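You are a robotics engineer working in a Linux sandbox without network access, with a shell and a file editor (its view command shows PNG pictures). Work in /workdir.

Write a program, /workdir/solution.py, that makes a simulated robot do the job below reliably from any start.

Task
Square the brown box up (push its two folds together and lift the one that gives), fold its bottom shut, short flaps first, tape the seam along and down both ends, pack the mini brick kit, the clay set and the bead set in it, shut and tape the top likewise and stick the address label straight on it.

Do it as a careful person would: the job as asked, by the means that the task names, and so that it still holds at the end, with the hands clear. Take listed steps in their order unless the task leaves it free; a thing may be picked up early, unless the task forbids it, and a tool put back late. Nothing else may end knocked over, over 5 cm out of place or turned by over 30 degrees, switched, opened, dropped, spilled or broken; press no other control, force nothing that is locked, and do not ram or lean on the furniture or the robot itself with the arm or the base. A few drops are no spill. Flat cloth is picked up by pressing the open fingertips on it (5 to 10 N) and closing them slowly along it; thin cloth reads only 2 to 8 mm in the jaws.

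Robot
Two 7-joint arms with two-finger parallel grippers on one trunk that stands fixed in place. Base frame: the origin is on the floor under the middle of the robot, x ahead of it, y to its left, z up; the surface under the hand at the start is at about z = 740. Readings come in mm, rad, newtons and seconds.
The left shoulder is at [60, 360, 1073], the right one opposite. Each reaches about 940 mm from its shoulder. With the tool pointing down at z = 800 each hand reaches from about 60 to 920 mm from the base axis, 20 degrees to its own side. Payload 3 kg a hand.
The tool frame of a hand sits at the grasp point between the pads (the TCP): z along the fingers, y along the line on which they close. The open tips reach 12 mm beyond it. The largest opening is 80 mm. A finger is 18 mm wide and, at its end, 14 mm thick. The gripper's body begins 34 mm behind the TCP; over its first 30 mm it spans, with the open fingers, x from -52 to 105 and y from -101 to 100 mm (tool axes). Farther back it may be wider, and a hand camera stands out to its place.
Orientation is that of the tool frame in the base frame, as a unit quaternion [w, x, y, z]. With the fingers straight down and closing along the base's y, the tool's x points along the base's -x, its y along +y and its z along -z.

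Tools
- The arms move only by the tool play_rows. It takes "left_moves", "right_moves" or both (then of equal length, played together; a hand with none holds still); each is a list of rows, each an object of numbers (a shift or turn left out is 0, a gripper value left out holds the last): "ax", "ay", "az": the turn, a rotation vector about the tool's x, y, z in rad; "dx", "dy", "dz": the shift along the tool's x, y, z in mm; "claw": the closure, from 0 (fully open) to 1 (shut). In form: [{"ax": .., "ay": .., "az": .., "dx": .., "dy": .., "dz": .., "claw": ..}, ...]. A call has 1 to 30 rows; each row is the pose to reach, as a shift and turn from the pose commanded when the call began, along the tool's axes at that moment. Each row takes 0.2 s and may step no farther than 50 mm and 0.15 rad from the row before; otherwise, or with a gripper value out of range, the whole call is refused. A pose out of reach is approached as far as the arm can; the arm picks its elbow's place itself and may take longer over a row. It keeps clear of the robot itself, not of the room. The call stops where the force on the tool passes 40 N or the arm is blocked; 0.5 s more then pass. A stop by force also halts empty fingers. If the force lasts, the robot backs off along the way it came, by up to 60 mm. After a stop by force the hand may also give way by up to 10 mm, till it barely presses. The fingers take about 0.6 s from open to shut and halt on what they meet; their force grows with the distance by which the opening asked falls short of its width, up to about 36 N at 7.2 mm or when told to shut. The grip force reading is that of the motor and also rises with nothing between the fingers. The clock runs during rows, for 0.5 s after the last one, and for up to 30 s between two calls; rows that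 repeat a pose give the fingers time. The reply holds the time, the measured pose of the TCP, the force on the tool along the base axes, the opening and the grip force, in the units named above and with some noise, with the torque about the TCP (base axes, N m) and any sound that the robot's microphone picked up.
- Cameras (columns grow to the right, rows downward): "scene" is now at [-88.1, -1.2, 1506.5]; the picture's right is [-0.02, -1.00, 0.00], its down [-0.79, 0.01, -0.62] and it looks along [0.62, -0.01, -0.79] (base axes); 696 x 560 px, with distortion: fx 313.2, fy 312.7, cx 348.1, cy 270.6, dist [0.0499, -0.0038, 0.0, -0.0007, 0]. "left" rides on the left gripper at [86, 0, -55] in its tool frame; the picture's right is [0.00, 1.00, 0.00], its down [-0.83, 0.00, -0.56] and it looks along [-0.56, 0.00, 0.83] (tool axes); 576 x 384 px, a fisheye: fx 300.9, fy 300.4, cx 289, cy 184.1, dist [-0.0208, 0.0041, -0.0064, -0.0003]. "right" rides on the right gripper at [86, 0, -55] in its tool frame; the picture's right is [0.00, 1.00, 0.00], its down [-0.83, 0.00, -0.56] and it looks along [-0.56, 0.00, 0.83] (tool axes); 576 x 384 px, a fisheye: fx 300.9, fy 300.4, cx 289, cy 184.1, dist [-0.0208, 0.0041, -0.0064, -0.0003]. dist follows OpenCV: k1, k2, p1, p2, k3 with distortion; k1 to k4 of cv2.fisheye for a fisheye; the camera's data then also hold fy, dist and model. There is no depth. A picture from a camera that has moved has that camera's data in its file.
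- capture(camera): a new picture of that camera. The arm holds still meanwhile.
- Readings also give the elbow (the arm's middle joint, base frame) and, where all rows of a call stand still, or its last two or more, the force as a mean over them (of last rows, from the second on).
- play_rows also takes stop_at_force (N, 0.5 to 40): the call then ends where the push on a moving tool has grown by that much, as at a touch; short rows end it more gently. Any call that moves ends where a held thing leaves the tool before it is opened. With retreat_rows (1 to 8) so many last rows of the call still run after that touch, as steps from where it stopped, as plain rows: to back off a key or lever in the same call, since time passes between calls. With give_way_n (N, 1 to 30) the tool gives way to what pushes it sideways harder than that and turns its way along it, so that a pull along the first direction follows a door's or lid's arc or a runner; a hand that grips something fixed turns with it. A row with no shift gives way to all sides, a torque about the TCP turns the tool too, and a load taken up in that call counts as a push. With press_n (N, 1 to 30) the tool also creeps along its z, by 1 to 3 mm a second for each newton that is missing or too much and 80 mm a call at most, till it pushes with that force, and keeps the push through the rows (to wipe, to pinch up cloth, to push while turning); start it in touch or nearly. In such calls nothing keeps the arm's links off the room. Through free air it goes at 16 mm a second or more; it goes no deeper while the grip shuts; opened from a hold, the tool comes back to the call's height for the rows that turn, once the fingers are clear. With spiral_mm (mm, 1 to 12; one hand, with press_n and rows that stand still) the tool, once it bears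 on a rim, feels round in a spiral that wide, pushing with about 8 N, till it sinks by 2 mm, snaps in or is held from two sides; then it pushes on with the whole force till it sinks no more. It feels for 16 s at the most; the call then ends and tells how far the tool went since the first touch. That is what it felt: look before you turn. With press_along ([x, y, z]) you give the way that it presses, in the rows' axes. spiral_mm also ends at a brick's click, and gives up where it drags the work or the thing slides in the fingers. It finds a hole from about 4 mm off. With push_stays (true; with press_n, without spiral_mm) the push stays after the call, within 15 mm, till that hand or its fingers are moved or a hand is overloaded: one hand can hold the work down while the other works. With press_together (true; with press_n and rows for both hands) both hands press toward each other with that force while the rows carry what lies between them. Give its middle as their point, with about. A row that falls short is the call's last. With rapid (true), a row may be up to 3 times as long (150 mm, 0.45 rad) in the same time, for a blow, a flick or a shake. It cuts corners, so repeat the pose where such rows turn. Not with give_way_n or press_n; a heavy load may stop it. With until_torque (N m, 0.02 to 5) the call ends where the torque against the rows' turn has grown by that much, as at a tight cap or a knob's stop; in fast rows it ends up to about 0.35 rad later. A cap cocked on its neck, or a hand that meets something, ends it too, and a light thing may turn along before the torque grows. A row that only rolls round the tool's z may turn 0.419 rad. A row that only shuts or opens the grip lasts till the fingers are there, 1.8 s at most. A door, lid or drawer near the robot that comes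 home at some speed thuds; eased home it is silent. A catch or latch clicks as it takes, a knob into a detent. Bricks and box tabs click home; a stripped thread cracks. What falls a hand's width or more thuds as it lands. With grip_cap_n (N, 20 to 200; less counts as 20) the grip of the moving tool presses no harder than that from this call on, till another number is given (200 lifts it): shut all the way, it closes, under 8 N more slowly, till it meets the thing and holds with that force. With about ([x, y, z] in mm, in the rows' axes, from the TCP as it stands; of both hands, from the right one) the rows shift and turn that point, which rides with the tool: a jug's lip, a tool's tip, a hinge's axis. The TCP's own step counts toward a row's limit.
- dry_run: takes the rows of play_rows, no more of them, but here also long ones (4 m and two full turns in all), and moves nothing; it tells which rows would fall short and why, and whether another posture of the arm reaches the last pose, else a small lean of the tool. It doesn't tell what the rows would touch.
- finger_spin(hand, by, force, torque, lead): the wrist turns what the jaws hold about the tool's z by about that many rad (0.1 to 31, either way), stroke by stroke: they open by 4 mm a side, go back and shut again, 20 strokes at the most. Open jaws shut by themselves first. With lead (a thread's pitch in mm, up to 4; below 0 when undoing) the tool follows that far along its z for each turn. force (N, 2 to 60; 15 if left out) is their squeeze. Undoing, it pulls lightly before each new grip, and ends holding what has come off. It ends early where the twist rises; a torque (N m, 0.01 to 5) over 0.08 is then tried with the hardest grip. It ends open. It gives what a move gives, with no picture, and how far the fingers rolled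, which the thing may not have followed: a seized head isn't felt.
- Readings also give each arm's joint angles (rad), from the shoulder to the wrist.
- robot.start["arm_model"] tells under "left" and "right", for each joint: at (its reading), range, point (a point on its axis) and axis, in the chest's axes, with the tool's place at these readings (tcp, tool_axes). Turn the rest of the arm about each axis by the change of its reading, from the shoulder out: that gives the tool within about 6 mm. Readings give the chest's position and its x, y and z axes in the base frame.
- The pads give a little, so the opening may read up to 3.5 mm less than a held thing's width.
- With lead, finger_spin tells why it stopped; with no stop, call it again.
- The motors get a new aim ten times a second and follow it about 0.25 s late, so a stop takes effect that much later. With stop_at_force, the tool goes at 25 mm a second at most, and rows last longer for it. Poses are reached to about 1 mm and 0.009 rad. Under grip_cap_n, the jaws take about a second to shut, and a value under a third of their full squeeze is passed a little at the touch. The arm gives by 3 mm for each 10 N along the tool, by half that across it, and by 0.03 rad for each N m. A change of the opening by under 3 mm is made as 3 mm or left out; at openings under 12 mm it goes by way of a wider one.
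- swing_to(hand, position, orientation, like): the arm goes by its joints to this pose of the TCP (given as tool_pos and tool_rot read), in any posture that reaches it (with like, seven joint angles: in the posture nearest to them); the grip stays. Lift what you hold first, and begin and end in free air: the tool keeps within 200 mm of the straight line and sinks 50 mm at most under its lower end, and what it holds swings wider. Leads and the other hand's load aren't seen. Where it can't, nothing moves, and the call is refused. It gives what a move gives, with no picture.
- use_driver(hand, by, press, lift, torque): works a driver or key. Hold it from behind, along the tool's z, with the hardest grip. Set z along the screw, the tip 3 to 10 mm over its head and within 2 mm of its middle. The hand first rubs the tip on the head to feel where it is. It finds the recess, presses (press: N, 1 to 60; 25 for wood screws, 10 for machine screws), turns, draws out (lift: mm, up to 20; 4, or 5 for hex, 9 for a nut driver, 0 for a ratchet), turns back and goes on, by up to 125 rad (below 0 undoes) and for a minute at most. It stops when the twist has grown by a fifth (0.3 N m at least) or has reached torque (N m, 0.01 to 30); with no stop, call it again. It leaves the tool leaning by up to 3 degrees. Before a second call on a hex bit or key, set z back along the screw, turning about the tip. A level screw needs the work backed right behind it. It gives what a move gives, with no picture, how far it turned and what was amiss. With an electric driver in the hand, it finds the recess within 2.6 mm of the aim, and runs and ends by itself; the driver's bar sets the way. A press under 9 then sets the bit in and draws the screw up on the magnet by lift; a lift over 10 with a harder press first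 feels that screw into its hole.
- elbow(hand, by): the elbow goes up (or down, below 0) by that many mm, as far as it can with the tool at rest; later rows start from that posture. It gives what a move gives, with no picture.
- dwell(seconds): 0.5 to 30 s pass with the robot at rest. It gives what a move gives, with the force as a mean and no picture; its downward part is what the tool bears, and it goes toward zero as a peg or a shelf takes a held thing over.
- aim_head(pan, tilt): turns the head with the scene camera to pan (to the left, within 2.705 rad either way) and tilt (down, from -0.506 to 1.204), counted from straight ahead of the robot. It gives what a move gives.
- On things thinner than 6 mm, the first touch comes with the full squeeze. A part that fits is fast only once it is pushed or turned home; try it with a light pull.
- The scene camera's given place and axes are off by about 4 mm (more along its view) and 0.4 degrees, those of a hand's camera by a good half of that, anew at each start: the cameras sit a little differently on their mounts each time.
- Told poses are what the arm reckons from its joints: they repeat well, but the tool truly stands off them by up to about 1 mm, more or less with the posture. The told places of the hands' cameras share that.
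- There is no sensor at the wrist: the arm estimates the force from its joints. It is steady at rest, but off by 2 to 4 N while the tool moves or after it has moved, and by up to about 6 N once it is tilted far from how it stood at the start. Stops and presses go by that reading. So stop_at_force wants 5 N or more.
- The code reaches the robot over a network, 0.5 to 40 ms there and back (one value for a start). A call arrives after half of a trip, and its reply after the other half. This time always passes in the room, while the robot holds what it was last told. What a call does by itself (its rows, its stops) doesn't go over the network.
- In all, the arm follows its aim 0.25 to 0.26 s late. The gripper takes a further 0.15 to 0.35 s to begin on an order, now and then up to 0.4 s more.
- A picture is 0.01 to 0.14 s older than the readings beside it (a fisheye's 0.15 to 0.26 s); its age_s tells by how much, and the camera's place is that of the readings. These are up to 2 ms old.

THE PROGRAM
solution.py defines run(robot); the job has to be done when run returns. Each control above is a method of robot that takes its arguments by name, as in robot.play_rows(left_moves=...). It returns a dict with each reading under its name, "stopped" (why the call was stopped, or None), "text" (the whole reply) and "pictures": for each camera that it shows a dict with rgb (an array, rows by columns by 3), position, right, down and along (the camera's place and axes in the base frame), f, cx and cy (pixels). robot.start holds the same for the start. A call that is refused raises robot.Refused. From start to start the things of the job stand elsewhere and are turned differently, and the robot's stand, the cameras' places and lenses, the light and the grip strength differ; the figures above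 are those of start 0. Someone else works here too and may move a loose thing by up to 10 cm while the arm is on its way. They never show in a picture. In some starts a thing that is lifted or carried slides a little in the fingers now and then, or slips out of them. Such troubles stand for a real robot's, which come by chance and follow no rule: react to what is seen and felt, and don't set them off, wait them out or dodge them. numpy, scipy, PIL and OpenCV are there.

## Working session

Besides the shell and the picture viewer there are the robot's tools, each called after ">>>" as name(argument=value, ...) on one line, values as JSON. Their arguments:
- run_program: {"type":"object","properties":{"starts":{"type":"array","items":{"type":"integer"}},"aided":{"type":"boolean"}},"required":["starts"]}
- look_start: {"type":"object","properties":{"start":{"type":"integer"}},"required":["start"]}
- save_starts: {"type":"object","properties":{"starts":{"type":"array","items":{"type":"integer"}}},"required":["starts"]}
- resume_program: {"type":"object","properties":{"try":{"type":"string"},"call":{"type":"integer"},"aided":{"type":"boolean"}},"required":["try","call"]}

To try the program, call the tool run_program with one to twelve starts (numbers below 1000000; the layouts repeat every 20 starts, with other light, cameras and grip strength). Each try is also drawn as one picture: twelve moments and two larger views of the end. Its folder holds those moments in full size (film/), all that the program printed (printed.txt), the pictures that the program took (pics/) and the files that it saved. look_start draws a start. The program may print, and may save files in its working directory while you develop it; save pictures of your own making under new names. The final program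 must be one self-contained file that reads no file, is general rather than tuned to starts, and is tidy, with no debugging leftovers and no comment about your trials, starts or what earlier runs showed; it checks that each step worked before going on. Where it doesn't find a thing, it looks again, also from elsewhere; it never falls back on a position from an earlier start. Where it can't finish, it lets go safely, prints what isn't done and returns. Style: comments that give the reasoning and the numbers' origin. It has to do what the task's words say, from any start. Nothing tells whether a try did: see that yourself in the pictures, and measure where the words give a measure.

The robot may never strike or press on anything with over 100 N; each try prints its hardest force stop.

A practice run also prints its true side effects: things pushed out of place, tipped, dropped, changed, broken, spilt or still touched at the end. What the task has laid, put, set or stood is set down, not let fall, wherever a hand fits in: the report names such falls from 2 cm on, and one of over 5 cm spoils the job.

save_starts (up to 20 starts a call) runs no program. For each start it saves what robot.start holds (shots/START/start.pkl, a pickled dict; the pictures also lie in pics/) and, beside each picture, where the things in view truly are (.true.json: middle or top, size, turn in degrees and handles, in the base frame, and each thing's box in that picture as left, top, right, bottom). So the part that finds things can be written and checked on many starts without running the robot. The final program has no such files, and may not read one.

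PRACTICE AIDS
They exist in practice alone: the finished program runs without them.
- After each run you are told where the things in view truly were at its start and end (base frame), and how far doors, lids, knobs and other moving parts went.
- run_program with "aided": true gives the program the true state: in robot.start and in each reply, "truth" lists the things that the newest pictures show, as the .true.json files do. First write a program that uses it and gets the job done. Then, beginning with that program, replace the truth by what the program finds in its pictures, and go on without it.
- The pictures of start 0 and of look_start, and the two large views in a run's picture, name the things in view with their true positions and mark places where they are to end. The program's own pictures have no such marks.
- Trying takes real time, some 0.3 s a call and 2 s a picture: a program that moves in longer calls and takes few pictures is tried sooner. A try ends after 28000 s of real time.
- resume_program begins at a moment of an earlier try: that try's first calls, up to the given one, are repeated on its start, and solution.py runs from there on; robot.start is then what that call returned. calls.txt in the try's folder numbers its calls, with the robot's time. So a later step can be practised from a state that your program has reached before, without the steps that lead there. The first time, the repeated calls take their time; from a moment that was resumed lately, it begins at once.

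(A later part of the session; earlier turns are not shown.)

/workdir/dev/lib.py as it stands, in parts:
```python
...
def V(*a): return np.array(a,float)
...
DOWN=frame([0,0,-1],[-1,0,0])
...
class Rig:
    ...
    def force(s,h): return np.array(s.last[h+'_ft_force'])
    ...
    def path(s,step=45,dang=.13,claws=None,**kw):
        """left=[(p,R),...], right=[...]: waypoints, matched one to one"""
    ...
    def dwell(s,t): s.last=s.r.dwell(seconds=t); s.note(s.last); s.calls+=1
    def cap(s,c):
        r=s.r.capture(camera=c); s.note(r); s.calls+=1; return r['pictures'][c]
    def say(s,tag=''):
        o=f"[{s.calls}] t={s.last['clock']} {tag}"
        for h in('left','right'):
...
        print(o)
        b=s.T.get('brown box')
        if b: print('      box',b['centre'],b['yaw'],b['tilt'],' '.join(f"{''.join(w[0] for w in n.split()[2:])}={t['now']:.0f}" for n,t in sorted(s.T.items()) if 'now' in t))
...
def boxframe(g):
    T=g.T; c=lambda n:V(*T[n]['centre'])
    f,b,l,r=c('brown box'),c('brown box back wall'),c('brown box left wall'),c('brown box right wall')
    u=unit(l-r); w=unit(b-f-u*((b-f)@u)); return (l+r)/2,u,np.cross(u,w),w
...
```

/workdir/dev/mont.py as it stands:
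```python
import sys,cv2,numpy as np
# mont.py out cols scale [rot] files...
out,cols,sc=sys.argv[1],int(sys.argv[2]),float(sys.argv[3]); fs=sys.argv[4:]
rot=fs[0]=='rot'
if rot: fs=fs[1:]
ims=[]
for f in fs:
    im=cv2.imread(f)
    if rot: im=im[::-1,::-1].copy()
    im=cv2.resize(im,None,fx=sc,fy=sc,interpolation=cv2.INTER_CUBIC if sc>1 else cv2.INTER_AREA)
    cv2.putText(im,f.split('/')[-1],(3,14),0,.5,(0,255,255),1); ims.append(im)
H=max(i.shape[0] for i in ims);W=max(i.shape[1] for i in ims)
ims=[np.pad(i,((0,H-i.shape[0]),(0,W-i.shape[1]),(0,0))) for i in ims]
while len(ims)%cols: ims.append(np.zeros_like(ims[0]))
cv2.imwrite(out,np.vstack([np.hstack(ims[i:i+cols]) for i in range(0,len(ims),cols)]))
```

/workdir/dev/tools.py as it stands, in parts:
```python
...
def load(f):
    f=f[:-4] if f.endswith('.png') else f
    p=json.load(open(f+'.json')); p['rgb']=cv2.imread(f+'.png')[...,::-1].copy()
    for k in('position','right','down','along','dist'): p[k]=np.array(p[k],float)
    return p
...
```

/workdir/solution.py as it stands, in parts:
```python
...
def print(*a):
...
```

View /workdir/m.png

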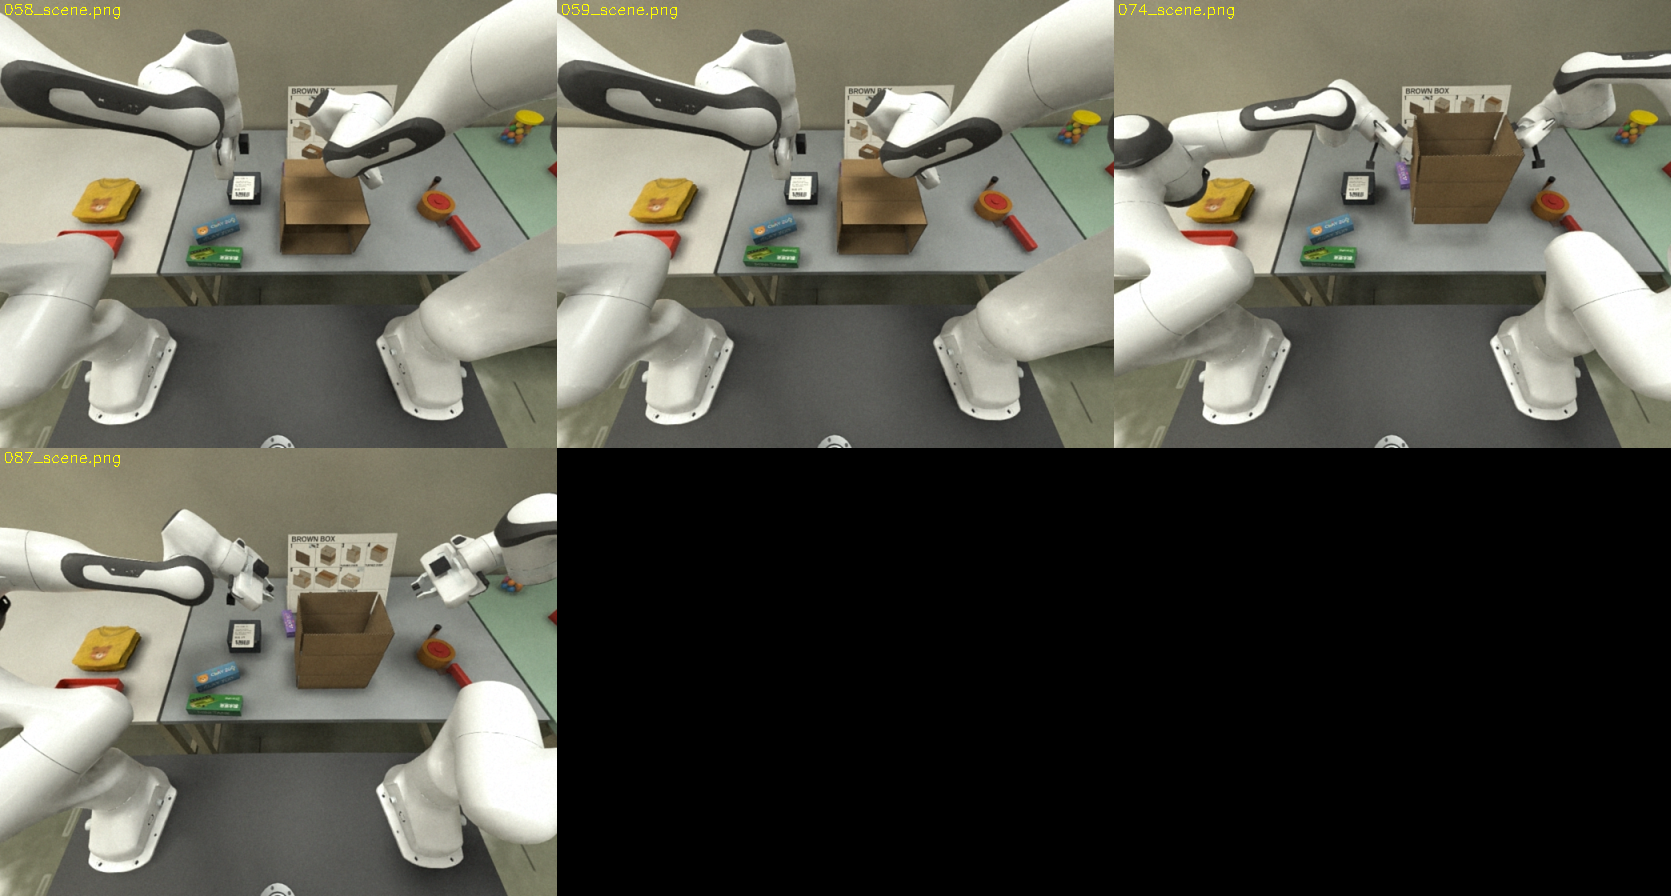

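```bash
cd /workdir; ls; ls dev runs; cat dev/lib.py; cat dev/mk.sh dev/show.sh
```

```text
dev
m.png
m2.png
pics
runs
shots
solution.py
start0
dev:
base0.py
crop.py
e1.py
e2.py
e3.py
e4.py
e5.py
e6.py
lib.py
mk.sh
mont.py
show.sh
tools.py

runs:
002_start1
003_start7
004_start7
005_start7
006_start7
007_start7
008_start7
009_start7
010_start7
011_start7
012_start7
013_start7
014_start7
import math, time
import numpy as np, cv2
from scipy.spatial.transform import Rotation as Rot
LOG=open('log.txt','w')
def print(*a):
    LOG.write(' '.join(str(x) for x in a)+'\n'); LOG.flush()
np.set_printoptions(suppress=True,precision=1,linewidth=200)
rad=math.radians
X,Y,Z=np.eye(3)
def V(*a): return np.array(a,float)
def unit(v):
    v=np.asarray(v,float); return v/np.linalg.norm(v)
def q2R(q): return Rot.from_quat([q[1],q[2],q[3],q[0]]).as_matrix()
def R2q(R):
    q=Rot.from_matrix(R).as_quat(); return [float(q[3]),float(q[0]),float(q[1]),float(q[2])]
def frame(z,x):
    z=unit(z); x=np.asarray(x,float); x=unit(x-z*(x@z)); return np.column_stack([x,np.cross(z,x),z])
def turn(axis,deg): return Rot.from_rotvec(unit(axis)*rad(deg)).as_matrix()
def rotvec(R): return Rot.from_matrix(R).as_rotvec()
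DOWN=frame([0,0,-1],[-1,0,0])
CAMP=np.array([86,0,-55.]); CAMR=np.column_stack([[0,1,0],unit([-.8269,0,-.5624]),unit([-.5624,0,.8269])])
def lookpose(eye,target,camside):
    eye=np.array(eye,float); along=unit(np.array(target,float)-eye); down=-np.asarray(camside,float); down=unit(down-along*(down@along))
    C=np.column_stack([np.cross(down,along),down,along]); R=C@CAMR.T
    return eye-R@CAMP,R
def project(pic,P):
    P=np.asarray(P,float); d=P-np.array(pic['position']); x,y,z=d@np.array(pic['right']),d@np.array(pic['down']),d@np.array(pic['along'])
    k=pic['dist']
    if pic['model']=='fisheye':
        r=np.hypot(x,y)+1e-9; t=np.arctan2(r,z); t2=t*t; s=t*(1+t2*(k[0]+t2*(k[1]+t2*(k[2]+t2*k[3]))))/r; u,v=x*s,y*s
    else:
        z=np.maximum(z,1e-3); x,y=x/z,y/z; r2=x*x+y*y; s=1+r2*(k[0]+r2*(k[1]+r2*k[4]))
        u=x*s+2*k[2]*x*y+k[3]*(r2+2*x*x); v=y*s+k[2]*(r2+2*y*y)+2*k[3]*x*y
    return np.stack([pic['f']*u+pic['cx'],pic['fy']*v+pic['cy']],-1)
def rays(pic,uv):
    uv=np.asarray(uv,float).reshape(-1,2); k=np.array(pic['dist'],float)
    if pic['model']=='fisheye':
        u=(uv[:,0]-pic['cx'])/pic['f']; v=(uv[:,1]-pic['cy'])/pic['fy']; r=np.hypot(u,v)+1e-9; t=r.copy()
        for _ in range(8):
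            t2=t*t; t=r/(1+t2*(k[0]+t2*(k[1]+t2*(k[2]+t2*k[3]))))
        d=np.stack([u/r*np.sin(t),v/r*np.sin(t),np.cos(t)],-1)
    else:
        K=np.array([[pic['f'],0,pic['cx']],[0,pic['fy'],pic['cy']],[0,0,1]]); n=cv2.undistortPoints(uv[:,None],K,k)[:,0]
        d=np.c_[n,np.ones(len(n))]; d/=np.linalg.norm(d,axis=1)[:,None]
    return d@np.array([pic['right'],pic['down'],pic['along']])
def between(a,b,step,dang):
    (p0,R0),(p1,R1)=a[:2],b[:2]; w=rotvec(R0.T@R1)
    n=max(1,math.ceil(np.linalg.norm(p1-p0)/step-1e-6),math.ceil(np.linalg.norm(w)/dang-1e-6))
    return n,w
class Rig:
    def __init__(s,robot):
        s.r=robot; s.last=robot.start; s.cmd={h:s.pose(h) for h in('left','right')}; s.T={}; s.note(robot.start); s.calls=0
    def note(s,r):
        for t in r.get('truth',[]) or []: s.T[t['name']]=t
    def pose(s,h): return np.array(s.last[h+'_tool_pos']),q2R(s.last[h+'_tool_rot'])
    def force(s,h): return np.array(s.last[h+'_ft_force'])
    def width(s,h): return s.last[h+'_grip_width']
    def path(s,step=45,dang=.13,claws=None,**kw):
        """left=[(p,R),...], right=[...]: waypoints, matched one to one"""
        ways={h:[(np.array(w[0],float),w[1])+tuple(w[2:]) for w in kw.pop(h)] for h in('left','right') if h in kw}
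        rows={h:[] for h in ways}; at={h:s.cmd[h] for h in ways}
        for i in range(len(next(iter(ways.values())))):
            seg={h:between(at[h],ways[h][i],step,dang) for h in ways}; n=max(v[0] for v in seg.values())
            for h in ways:
                w=ways[h][i]
                for j in range(1,n+1):
                    f=j/n; rows[h].append((at[h][0]+(w[0]-at[h][0])*f,at[h][1]@Rot.from_rotvec(seg[h][1]*f).as_matrix(),w[2] if len(w)>2 else None))
                at[h]=w
        N=len(next(iter(rows.values())))
        for i in range(0,N,30):
            args={}
            for h in rows:
                p0,R0=s.cmd[h]; L=[]
                for p,R,c in rows[h][i:i+30]:
                    row=dict(zip(('dx','dy','dz','ax','ay','az'),map(float,np.r_[R0.T@(p-p0),rotvec(R0.T@R)])))
                    if c is not None: row['claw']=float(c)
                    L.append(row)
                args[h+'_moves']=L
            s.last=s.r.play_rows(**args,**kw); s.note(s.last); s.calls+=1
            odd=s.last['stopped'] or 'press_n' in kw or 'give_way_n' in kw
            for h in rows:
                s.cmd[h]=rows[h][i:i+30][-1][:2]; p,R=s.pose(h)
                if odd or np.linalg.norm(p-s.cmd[h][0])>14 or np.linalg.norm(rotvec(R.T@s.cmd[h][1]))>.12:
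                    if not odd: print('   SHORT',h,p-s.cmd[h][0],np.linalg.norm(rotvec(R.T@s.cmd[h][1])),s.last[h+'_joint angles'])
                    s.cmd[h]=(p,R)
            ex=[l for l in s.last['text'].split('\n') if not l.startswith(('clock','left_','right_','chest','head','left joints','right joints','truth'))]
            ex=[l[:110] for l in ex if not l.startswith('stops so far')]
            if ex: print('   #',s.calls,ex)
            if s.last['stopped']: break
        return s.last['stopped']
    def go(s,h,p=None,R=None,claw=None,**kw):
        p=s.cmd[h][0] if p is None else p; R=s.cmd[h][1] if R is None else R
        return s.path(**{h:[(p,R,claw)]},**kw)
    def by(s,h,d,**kw): return s.go(h,s.cmd[h][0]+d,**kw)
    def grip(s,h,claw,**kw): return s.path(**{h:[s.cmd[h]+(claw,)]*2},**kw)
    def swing(s,h,p,R,**kw):
        try:
            s.last=s.r.swing_to(hand=h,position=[float(x) for x in p],orientation=R2q(R),**kw); s.note(s.last); s.cmd[h]=(np.array(p,float),R); s.calls+=1; return True
        except s.r.Refused as e: print('refused',e); return False
    def dwell(s,t): s.last=s.r.dwell(seconds=t); s.note(s.last); s.calls+=1
    def cap(s,c):
        r=s.r.capture(camera=c); s.note(r); s.calls+=1; return r['pictures'][c]
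    def say(s,tag=''):
        o=f"[{s.calls}] t={s.last['clock']} {tag}"
        for h in('left','right'):
            p,R=s.pose(h); o+=f" | {h[0]} p{p.round().astype(int)} F{s.force(h)} w{s.width(h)}"
        print(o)
        b=s.T.get('brown box')
        if b: print('      box',b['centre'],b['yaw'],b['tilt'],' '.join(f"{''.join(w[0] for w in n.split()[2:])}={t['now']:.0f}" for n,t in sorted(s.T.items()) if 'now' in t))
def lean(d,t):  # fingers down, leaning t deg toward horizontal direction d, camera behind
    return frame(-Z*math.cos(rad(t))+d*math.sin(rad(t)),-d)
EDGE=V(-9,0,12)
def at(P,R,pt=EDGE): return (P-R@pt,R)
def cosd(a): return math.cos(rad(a))
def sind(a): return math.sin(rad(a))
def torque(g,h): return np.array(g.last[h+'_wrist_torque'])
def gunpose(roller,T,N,al,inhand):
    gx=-(T*cosd(al)+N*sind(al)); gy=-T*sind(al)+N*cosd(al); gz=np.cross(gx,gy)
    R=np.column_stack([-gx,gy,-gz]); return roller-R@inhand,R
def boxframe(g):
    T=g.T; c=lambda n:V(*T[n]['centre'])
    f,b,l,r=c('brown box'),c('brown box back wall'),c('brown box left wall'),c('brown box right wall')
    u=unit(l-r); w=unit(b-f-u*((b-f)@u)); return (l+r)/2,u,np.cross(u,w),w
def quarter(g,mid,u,dest,dest_u,sign=1,start=-45,beta=42,lift=260,half=123.5,claw=.62):
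    """clamp the end walls at mid, turn by sign*90 about u, bring mid to dest"""
    def hands(m,u,ang,gap):
        Rr=turn(u,ang); return {h:at(m+s*u*(half+gap),Rr@lean(-s*u,90-beta)) for h,s in(('left',1),('right',-1))}
    def run(L,**kw): return g.path(left=[x['left']+(claw,) for x in L],right=[x['right']+(claw,) for x in L],**kw)
    a0=start*sign; a1=a0+90*sign
    hi=max(g.cmd['left'][0][2],g.cmd['right'][0][2],mid[2]+150)
    run([hands(V(mid[0],mid[1],hi),u,a0,45),hands(mid+Z*30,u,a0,25)]); run([hands(mid,u,a0,6)],step=15); g.dwell(.5)
    f0=(g.force('left')-g.force('right'))@u/2; gap=6
    while gap>-12:
        gap-=2 ; run([hands(mid,u,a0,gap)]); f=(g.force('left')-g.force('right'))@u/2-f0
        if f>8: break
    g.say(f'clamped gap {gap} f {f:.1f}')
    up=V(mid[0],mid[1],740+lift); up2=V(dest[0],dest[1],740+lift)
    run([hands(up,u,a0,gap)],step=20); g.say('lifted')
    run([hands(up+(up2-up)*t,unit(u+(dest_u-u)*t),a0+(a1-a0)*t,gap) for t in np.linspace(0,1,16)[1:]],dang=.14); g.say('turned'); g.cap('scene')
    run([hands(dest+Z*15,dest_u,a1,gap)],step=20); f0=(g.force('left')+g.force('right'))[2]
    for z in np.arange(6,-8,-2.):
        run([hands(dest+Z*z,dest_u,a1,gap)],step=3); f=(g.force('left')+g.force('right'))[2]-f0
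        if f>7: break
    g.say(f'down {z} {f:.1f}')
    run([hands(dest+Z*(z+1),dest_u,a1,3),hands(dest+Z*(z+1),dest_u,a1,20)],step=4); run([hands(dest+Z*150,dest_u,0,70)]); g.say('free')
#!/bin/bash
cd /workdir; cat dev/lib.py "$@" > solution.py; date +%T
#!/bin/bash
# show.sh [scale] [cols]: log and montage of the last run
cd /workdir; date +%T; D=$(ls -d runs/* | tail -1); echo $D; cat $D/log.txt $D/*/log.txt 2>/dev/null | cut -c1-230; tail -5 $D/printed.txt
F=$(ls $D/pics/*.png | grep -v /000_); [ -n "$F" ] && python3 dev/mont.py m.png ${2:-3} ${1:-0.8} $F
```

```bash
cd /workdir; cat dev/e6.py; cat dev/tools.py dev/mont.py dev/crop.py; ls runs/014_start7 runs/014_start7/*/ | head -60
```

```text
def run(robot):
    g=Rig(robot); g.cap('scene'); g.say()
    c,u,v,w=boxframe(g); print(c,u,v,w)
    g.by('right',V(0,-60,60))
    quarter(g,c+w*45-v*20+u*-2.7,u,V(470+45,-190,740+157),Y)
    g.cap('scene'); g.say()
    print(g.last['left_joint angles'],g.last['right_joint angles'])
import sys,json,glob,os
sys.path.insert(0,'/workdir/dev')
from lib import *
from builtins import print
def load(f):
    f=f[:-4] if f.endswith('.png') else f
    p=json.load(open(f+'.json')); p['rgb']=cv2.imread(f+'.png')[...,::-1].copy()
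    for k in('position','right','down','along','dist'): p[k]=np.array(p[k],float)
    return p
def lastrun(): return sorted(glob.glob('/workdir/runs/*'))[-1]
def ortho(pic,O,U,W,ur,wr,res=.5,grid=10,gain=1.):
    u=np.arange(ur[0],ur[1],res); w=np.arange(wr[1],wr[0],-res)
    P=O+u[None,:,None]*U+w[:,None,None]*W; uv=project(pic,P).astype(np.float32)
    im=cv2.remap(pic['rgb'][...,::-1].copy(),uv[...,0],uv[...,1],cv2.INTER_CUBIC)
    im=np.clip(255*(im/255.)**(1/gain),0,255).astype(np.uint8)
    if grid:
        o=im.copy()
        for a in range(int(np.ceil(ur[0]/grid))*grid,int(ur[1]),grid):
            x=int(round((a-ur[0])/res)); cv2.line(o,(x,0),(x,im.shape[0]),(255,255,0),1)
            if a%(2*grid)==0: cv2.putText(im,str(a),(x+1,10),0,.35,(0,255,255)); cv2.putText(o,str(a),(x+1,10),0,.35,(0,255,255))
        for a in range(int(np.ceil(wr[0]/grid))*grid,int(wr[1]),grid):
            y=int(round((wr[1]-a)/res)); cv2.line(o,(0,y),(im.shape[1],y),(255,255,0),1)
            if a%(2*grid)==0: cv2.putText(im,str(a),(0,y-1),0,.35,(0,255,255)); cv2.putText(o,str(a),(0,y-1),0,.35,(0,255,255))
        im=cv2.addWeighted(im,.8,o,.2,0)
    return im
def tile(ims,cols):
    H=max(i.shape[0] for i in ims);W=max(i.shape[1] for i in ims)
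    ims=[np.pad(i,((0,H-i.shape[0]+2),(0,W-i.shape[1]+2),(0,0))) for i in ims]
    while len(ims)%cols: ims.append(np.zeros_like(ims[0]))
    return np.vstack([np.hstack(ims[i:i+cols]) for i in range(0,len(ims),cols)])
import sys,cv2,numpy as np
# mont.py out cols scale [rot] files...
out,cols,sc=sys.argv[1],int(sys.argv[2]),float(sys.argv[3]); fs=sys.argv[4:]
rot=fs[0]=='rot'
if rot: fs=fs[1:]
ims=[]
for f in fs:
    im=cv2.imread(f)
    if rot: im=im[::-1,::-1].copy()
    im=cv2.resize(im,None,fx=sc,fy=sc,interpolation=cv2.INTER_CUBIC if sc>1 else cv2.INTER_AREA)
    cv2.putText(im,f.split('/')[-1],(3,14),0,.5,(0,255,255),1); ims.append(im)
H=max(i.shape[0] for i in ims);W=max(i.shape[1] for i in ims)
ims=[np.pad(i,((0,H-i.shape[0]),(0,W-i.shape[1]),(0,0))) for i in ims]
while len(ims)%cols: ims.append(np.zeros_like(ims[0]))
cv2.imwrite(out,np.vstack([np.hstack(ims[i:i+cols]) for i in range(0,len(ims),cols)]))
import sys,cv2,numpy as np
# crop.py x0 y0 x1 y1 scale cols files
x0,y0,x1,y1=map(int,sys.argv[1:5]); sc=float(sys.argv[5]); cols=int(sys.argv[6]); ims=[]
for f in sys.argv[7:]:
    im=cv2.resize(cv2.imread(f)[y0:y1,x0:x1],None,fx=sc,fy=sc,interpolation=cv2.INTER_CUBIC); im=(255*(im/255.)**.8).astype(np.uint8)
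    cv2.putText(im,f.split('/')[-1],(3,14),0,.5,(0,255,255),1); ims.append(im)
while len(ims)%cols: ims.append(np.zeros_like(ims[0]))
cv2.imwrite('/workdir/m.png',np.vstack([np.hstack(ims[i:i+cols]) for i in range(0,len(ims),cols)]))
runs/014_start7:
calls.txt
film
film.png
log.txt
pics
printed.txt
solution.py

runs/014_start7/film/:
00_27s.png
01_33s.png
02_44s.png
03_50s.png
04_56s.png
05_56s.png
06_62s.png
07_73s.png
08_73s.png
09_78s.png
10_83s.png
11_83s.png

runs/014_start7/pics/:
058_scene.json
058_scene.png
059_scene.json
059_scene.png
074_scene.json
074_scene.png
087_scene.json
087_scene.png
```

View /workdir/runs/014_start7/film.png

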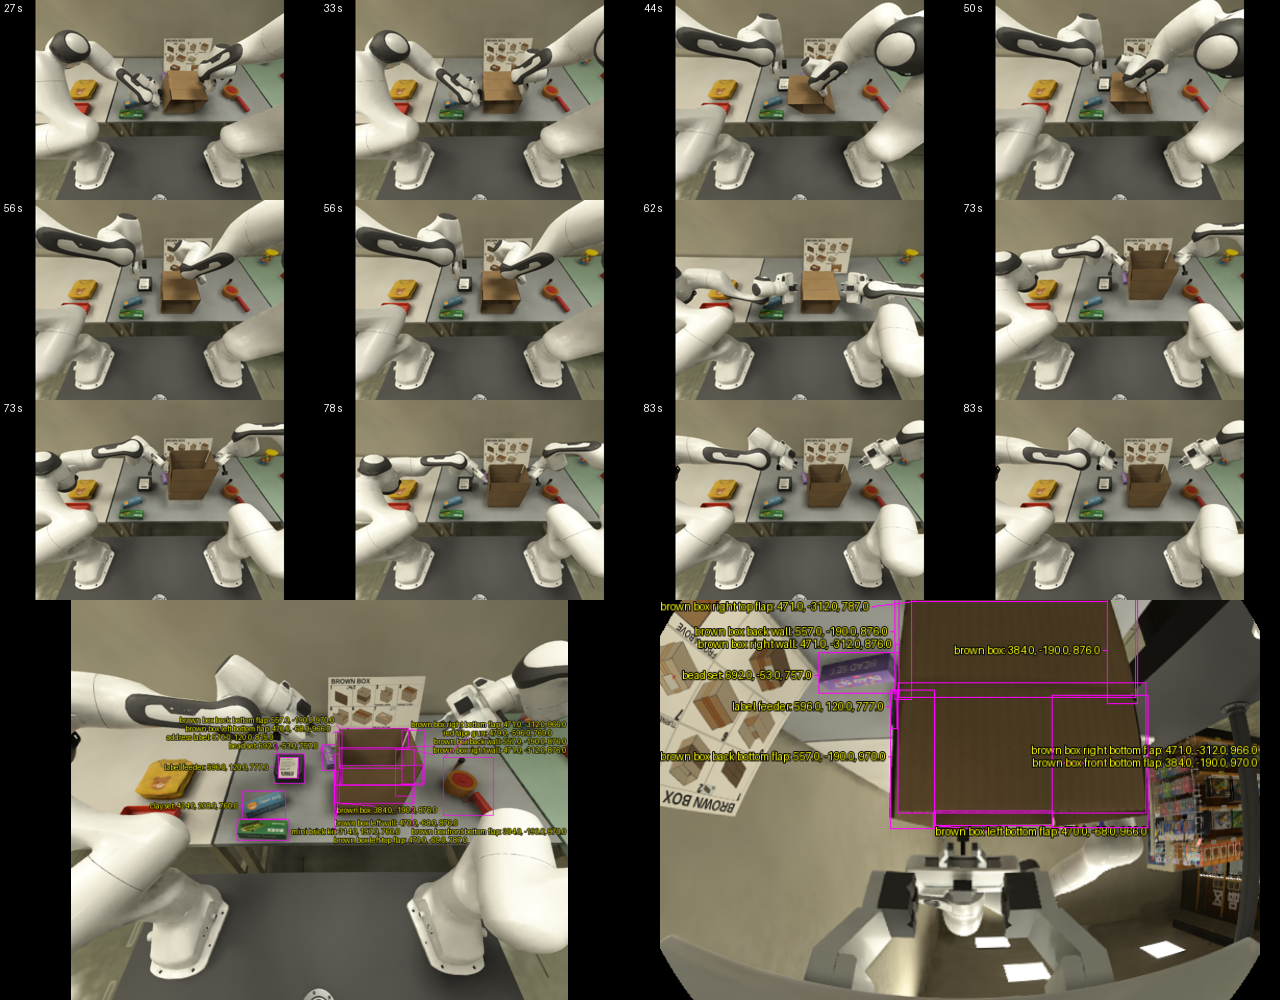

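```bash
cd /workdir; cat runs/014_start7/log.txt | cut -c1-220; cat runs/011_start7/solution.py | sed -n '/^def run/,$p'; python3 - <<'E'
import json
t=json.load(open('runs/014_start7/pics/087_scene.json')); print(t.keys())
E
ls shots/7 shots/7/pics; cat shots/7/pics/000_scene.true.json | head -c 5000
```

```text
[1] t=55.9  | l p[ 430  118 1051] F[-0.2 -2.3  0.6] w48.0 | r p[ 472 -290  989] F[0.6 0.9 0.4] w48.0
      box [467.0, -135.0, 742.0] -90.0 0 bbf=0 btf=-1 bw=94 fbf=0 ftf=0 lbf=0 ltf=1 lw=86 rbf=-0 rtf=-0 rw=86
[ 466.5 -140.   828.5] [0. 1. 0.] [ 1. -0. -0.] [ 0. -0.  1.]
[10] t=67.3 clamped gap -4 f 9.5 | l p[447  -5 875] F[1.4 9.4 1.7] w29.9 | r p[ 445 -282  874] F[ -1.8 -10.3  -1.7] w29.9
      box [467.0, -142.0, 742.0] -90.0 0 bbf=0 btf=-1 bw=91 fbf=0 ftf=0 lbf=0 ltf=1 lw=89 rbf=-0 rtf=-0 rw=89
[11] t=69.2 lifted | l p[ 447   -5 1001] F[ 1.2 11.5 -0.2] w29.9 | r p[ 445 -281 1000] F[  0.  -10.6  -3.5] w29.9
      box [467.0, -143.0, 868.0] -91.0 1 bbf=0 btf=-1 bw=91 fbf=0 ftf=0 lbf=0 ltf=1 lw=89 rbf=-0 rtf=-0 rw=89
[12] t=72.8 turned | l p[ 518  -52 1001] F[-1.7  7.9  1.1] w29.9 | r p[ 517 -329 1000] F[ -0.1 -10.6  -2.7] w29.9
      box [384.0, -190.0, 978.0] -90.0 90 bbf=0 btf=-1 bw=90 fbf=0 ftf=0 lbf=0 ltf=1 lw=90 rbf=-0 rtf=-0 rw=90
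[21] t=79.7 down -6.0 7.1 | l p[518 -52 893] F[-0.5  6.   5.7] w30.1 | r p[ 517 -329  894] F[-1.  -8.8  2. ] w29.9
      box [384.0, -190.0, 876.0] -90.0 90 bbf=0 btf=-1 bw=90 fbf=0 ftf=1 lbf=0 ltf=1 lw=90 rbf=-0 rtf=-0 rw=90
[23] t=83.5 free | l p[ 515   19 1048] F[-0.2  0.6  1.1] w29.9 | r p[ 515 -399 1048] F[-1.1 -1.9 -2.4] w29.9
      box [384.0, -190.0, 876.0] -90.0 90 bbf=0 btf=-1 bw=90 fbf=0 ftf=1 lbf=0 ltf=1 lw=90 rbf=-0 rtf=-0 rw=90
[24] t=83.5  | l p[ 515   19 1048] F[-0.2  0.6  1.1] w29.9 | r p[ 515 -399 1048] F[-1.1 -1.9 -2.4] w29.9
      box [384.0, -190.0, 876.0] -90.0 90 bbf=0 btf=-1 bw=90 fbf=0 ftf=1 lbf=0 ltf=1 lw=90 rbf=-0 rtf=-0 rw=90
[-1.019, 1.112, 1.602, 2.335, -0.749, 0.51, -0.611] [1.187, -0.853, -1.41, 2.346, -0.01, 1.079, -1.658]
def run(robot):
    g=Rig(robot); g.say('start'); U=Y
    RR=lean(U,0)
    g.go('right',V(468,-286,905),RR,step=5); g.say()
    g.go('right',V(468,-287,884),RR,step=5); g.say()
    for i in range(10):
        g.by('right',V(0,0,-2)); 
        if g.force('right')[2]>10: break
    g.say('palm')
    g.path(left=[(g.cmd['left'][0]+V(0,25,30),g.cmd['left'][1]),(V(430,120,1050),lean(-U,0))]); g.say('left away')
    c=V(*g.T['brown box']['centre']); O=V(468,c[1],740); B=lambda u,v,w:O+u*U+v*X+w*Z
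    def arc(th,dr=0):
        F=B(-120-(170+dr)*cosd(th)-2,0,3.5+(170+dr)*sind(th)); ph=min(th-90,48)
        d=min(49/cosd(ph)-11*math.tan(rad(ph)),57-43*math.tan(rad(ph)))
        return at(F,lean(U,-ph),V(-9,0,12-d))
    print(arc(90)[0],g.cmd['right'][0]); dr=g.cmd['right'][0][2]-arc(90)[0][2]
    for t in range(95,146,5):
        g.path(right=[arc(t,dr)],step=5); g.say(f'th {t}')
        f=np.linalg.norm(g.force('right')); dr+=np.clip((f-12)*.25,-3,3)
        if g.last['stopped']: break
    g.cap('scene')
    g.by('right',V(0,-30,40),step=5); g.say(); g.by('right',V(0,-100,80),step=10); g.dwell(2); g.say('free'); g.cap('scene')
dict_keys(['position', 'right', 'down', 'along', 'f', 'cx', 'cy', 'fy', 'dist', 'model', 'age_s'])
shots/7:
pics
start.pkl

shots/7/pics:
000_left.json
000_left.png
000_left.true.json
000_right.json
000_right.png
000_right.true.json
000_scene.json
000_scene.png
000_scene.true.json
{"time_s": 0.0, "things": [{"name": "brown box", "centre": [470.0, -155.0, 742.0], "size": [240.0, 101.0, 4.0], "yaw": -90.0, "tilt": 0, "foot_top_z": [740.0, 743.0]}, {"name": "mini brick kit", "centre": [314.0, 197.0, 760.0], "size": [170.0, 56.0, 40.0], "yaw": 87.0, "tilt": 0, "foot_top_z": [740.0, 780.0], "box": [232, 307, 305, 336]}, {"name": "brown box inside", "top": [425.0, -155.0, 828.0], "size": [228.0, 158.0], "yaw": -90.0}, {"name": "clay set", "centre": [426.0, 196.0, 760.0], "size": [150.0, 52.0, 40.0], "yaw": -67.0, "tilt": 0, "foot_top_z": [740.0, 780.0], "box": [245, 266, 305, 305]}, {"name": "bead set", "centre": [692.0, -53.0, 757.0], "size": [130.0, 40.0, 34.0], "yaw": 8.0, "tilt": 0, "foot_top_z": [740.0, 774.0], "box": [352, 202, 371, 237]}, {"name": "address label", "centre": [570.0, 120.0, 815.0], "size": [76.0, 114.0, 0.0], "yaw": -90.0, "tilt":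 0, "foot_top_z": [814.0, 816.0], "box": [290, 220, 318, 249]}, {"name": "label feeder", "centre": [596.0, 120.0, 777.0], "size": [120.0, 118.0, 75.0], "yaw": -90.0, "tilt": 0, "foot_top_z": [740.0, 815.0], "box": [283, 215, 327, 256]}, {"name": "brown box back top flap", "centre": [564.0, -325.0, 752.0], "handles": [[599.0, -325.0, 752.0]], "moves": "turns", "axis": [0.0, 1.0, 0.0], "pivot": [521.0, -325.0, 752.0], "now": 0.0, "shut_open": [90.0, 0.0], "box": [411, 238, 493, 259]}, {"name": "brown box front top flap", "centre": [564.0, -155.0, 742.0], "handles": [[599.0, -155.0, 742.0]], "moves": "turns", "axis": [0.0, -1.0, 0.0], "pivot": [521.0, -155.0, 742.0], "now": 0.0, "shut_open": [90.0, 0.0], "box": [357, 241, 414, 260]}, {"name": "brown box left top flap", "centre": [560.0, -120.0, 749.0], "handles": [[595.0, -120.0, 749.0]], "moves": "turns", "axis": [0.0, 1.0, -0.03], "pivot": [517.0, -120.0, 749.0], "now": 0.0, "shut_open": [90.0, 0.0], "box": [357, 239, 413, 263]}, {"name": "brown box back wall", "centre": [470.0, -325.0, 752.0], "moves": "turns", "axis": [-1.0, 0.0, 0.0], "pivot": [470.0, -445.0, 750.0], "now": 178.0, "shut_open": [90.0, 0.0], "box": [413, 259, 505, 288]}, {"name": "brown box left wall", "centre": [470.0, -120.0, 749.0], "moves": "turns", "axis": [-1.0, 0.0, 0.0], "pivot": [470.0, -205.0, 750.0], "now": 2.0, "shut_open": [90.0, 0.0], "box": [357, 261, 418, 289]}, {"name": "brown box back bottom flap", "centre": [376.0, -325.0, 752.0], "handles": [[342.0, -364.0, 752.0]], "moves": "turns", "axis": [0.0, -1.0, 0.0], "pivot": [419.0, -325.0, 752.0], "now": 0.0, "shut_open": [90.0, 0.0], "box": [419, 287, 513, 316]}, {"name": "brown box front bottom flap", "centre": [376.0, -155.0, 742.0], "handles": [[341.0, -116.0, 742.0]], "moves": "turns",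 "axis": [0.0, 1.0, 0.0], "pivot": [419.0, -155.0, 742.0], "now": 0.0, "shut_open": [90.0, 0.0], "box": [359, 290, 448, 317]}, {"name": "brown box left bottom flap", "centre": [380.0, -120.0, 749.0], "handles": [[345.0, -147.0, 750.0]], "moves": "turns", "axis": [0.0, -1.0, 0.03], "pivot": [423.0, -120.0, 749.0], "now": 0.0, "shut_open": [90.0, 0.0], "box": [359, 287, 421, 315]}, {"name": "box leaflet", "centre": [869.0, -260.0, 873.0], "size": [420.0, 193.0, 265.0], "yaw": -90.0, "tilt": 0, "foot_top_z": [740.0, 1005.0], "box": [358, 107, 488, 206]}]}
```

View /workdir/start0/pics/000_scene.png

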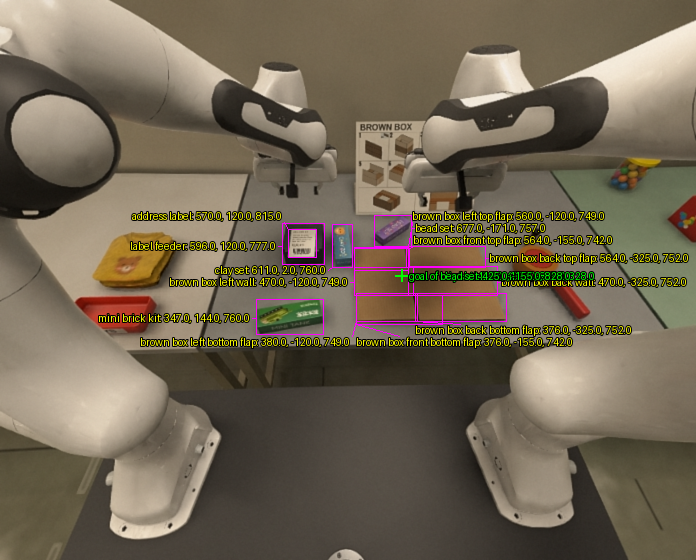

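```bash
cd /workdir; python3 - <<'E'
import pickle,numpy as np
for n in (7,3):
    s=pickle.load(open(f'shots/{n}/start.pkl','rb'))
    print([k for k in s.keys()])
    m=s['arm_model']
    for h in m:
        print(h); 
        v=m[h]
        if isinstance(v,dict):
            for k in v:
                if isinstance(v[k],list) and isinstance(v[k][0],dict):
                    for j in v[k]: print('  ',j)
                else: print(' ',k,v[k])
        else: print(v)
    print(s['chest position'],s['chest axes'])
    break
E
```

```text
['stopped', 'text', 'clock', 'left_tool_pos', 'left_tool_rot', 'left_ft_force', 'left_wrist_torque', 'left_grip_width', 'left_finger_force', 'left_joint angles', 'left_elbow', 'right_tool_pos', 'right_tool_rot', 'right_ft_force', 'right_wrist_torque', 'right_grip_width', 'right_finger_force', 'right_joint angles', 'right_elbow', 'chest position', 'chest axes', 'head pan, tilt', 'pictures', 'arm_model']
left
  at [0.31486, 0.11432, 0.07173, 2.16857, -0.01117, 0.85888, 0.39305]
  range [[-2.86234, 2.86234], [-1.72788, 1.72788], [-2.86234, 2.86234], [0.10472, 3.03687], [-2.86234, 2.86234], [-0.57596, 3.12414], [-3.64774, 2.07694]]
  point [[60.0, 360.0, 0.0], [60.0, 360.0, 0.0], [94.3, 348.8, 313.9], [170.2, 317.9, 304.6], [488.9, 186.7, 116.2], [488.9, 186.7, 116.2], [570.2, 153.0, 9.3]]
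  axis [[0.0, 0.0, -1.0], [0.3097, 0.9508, 0.0], [-0.1084, 0.0353, -0.9935], [0.3765, 0.9264, -0.0082], [-0.6995, 0.2901, 0.6531], [0.3833, 0.9236, 0.0004], [-0.0004, -0.0002, 1.0]]
  slides [False, False, False, False, False, False, False]
  tcp [570.2, 153.0, -90.7]
  tool_axes [[-1.0, 0.0003, -0.0004], [0.0003, 1.0, 0.0002], [0.0004, 0.0002, -1.0]]
right
  at [0.18291, -0.00262, 0.07295, 2.19754, 0.00052, 0.94859, 0.25569]
  range [[-2.86234, 2.86234], [-1.72788, 1.72788], [-2.86234, 2.86234], [0.10472, 3.03687], [-2.86234, 2.86234], [-0.57596, 3.12414], [-3.64774, 2.07694]]
  point [[60.0, -360.0, 0.0], [60.0, -360.0, 0.0], [59.2, -360.2, 316.0], [139.0, -339.3, 316.2], [487.1, -248.2, 158.8], [487.1, -248.2, 158.8], [572.0, -226.0, 51.6]]
  axis [[0.0, 0.0, 1.0], [-0.182, 0.9833, 0.0], [-0.0026, -0.0005, 1.0], [-0.2532, 0.9674, -0.0002], [0.7851, 0.2054, -0.5844], [-0.2529, 0.9675, 0.0002], [-0.0019, -0.0003, -1.0]]
  slides [False, False, False, False, False, False, False]
  tcp [571.8, -226.0, -48.4]
  tool_axes [[-1.0, 0.0, 0.0019], [0.0, 1.0, -0.0003], [-0.0019, -0.0003, -1.0]]
[-0.1, -0.1, 1072.8] [[1.0, 0.0004, 0.0], [-0.0004, 1.0, 0.0], [0.0, 0.0, 1.0]]
```

```bash
cd /workdir; cat > dev/e7.py <<'E'
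def run(robot):
    g=Rig(robot); g.cap('scene'); g.say()
    c,u,v,w=boxframe(g); print(c,u,v,w)
    hz=c[2]+47
    def tips(a,b): # inward, up of the inner finger's outer edge
        return {h:(V(c[0],c[1],hz+b+12)+s*Y*(123.5-a+54),DOWN,0) for h,s in(('left',1),('right',-1))}
    def run(L,**kw): return g.path(left=[tips(*x)['left'] for x in L],right=[tips(*x)['right'] for x in L],**kw)
    run([(-20,130),(-8,55)]); g.dwell(.5); g.say('ready'); print(g.last['left_joint angles'],g.last['right_joint angles'])
    for P in((8,54),(22,46),(33,30),(37,12),(37,0)):
        run([P],step=5); g.dwell(.5); g.say(f'{P}')
    run([(30,70)],step=10); g.dwell(1); g.say('released from 90'); g.cap('scene')
    run([(37,0)],step=10)
    for P in((35,-12),(33,-24),(30,-30),(26,-33),(22,-35)):
        run([P],step=5); g.dwell(.5); g.say(f'{P}')
        if g.force('left')[2]>20: break
    run([(30,0),(30,70)],step=10); g.dwell(1); g.say('released'); g.cap('scene')
    run([(-20,130)]); g.dwell(10); g.say('later')
E
dev/mk.sh dev/e7.py
```

```text
19:14:12
```

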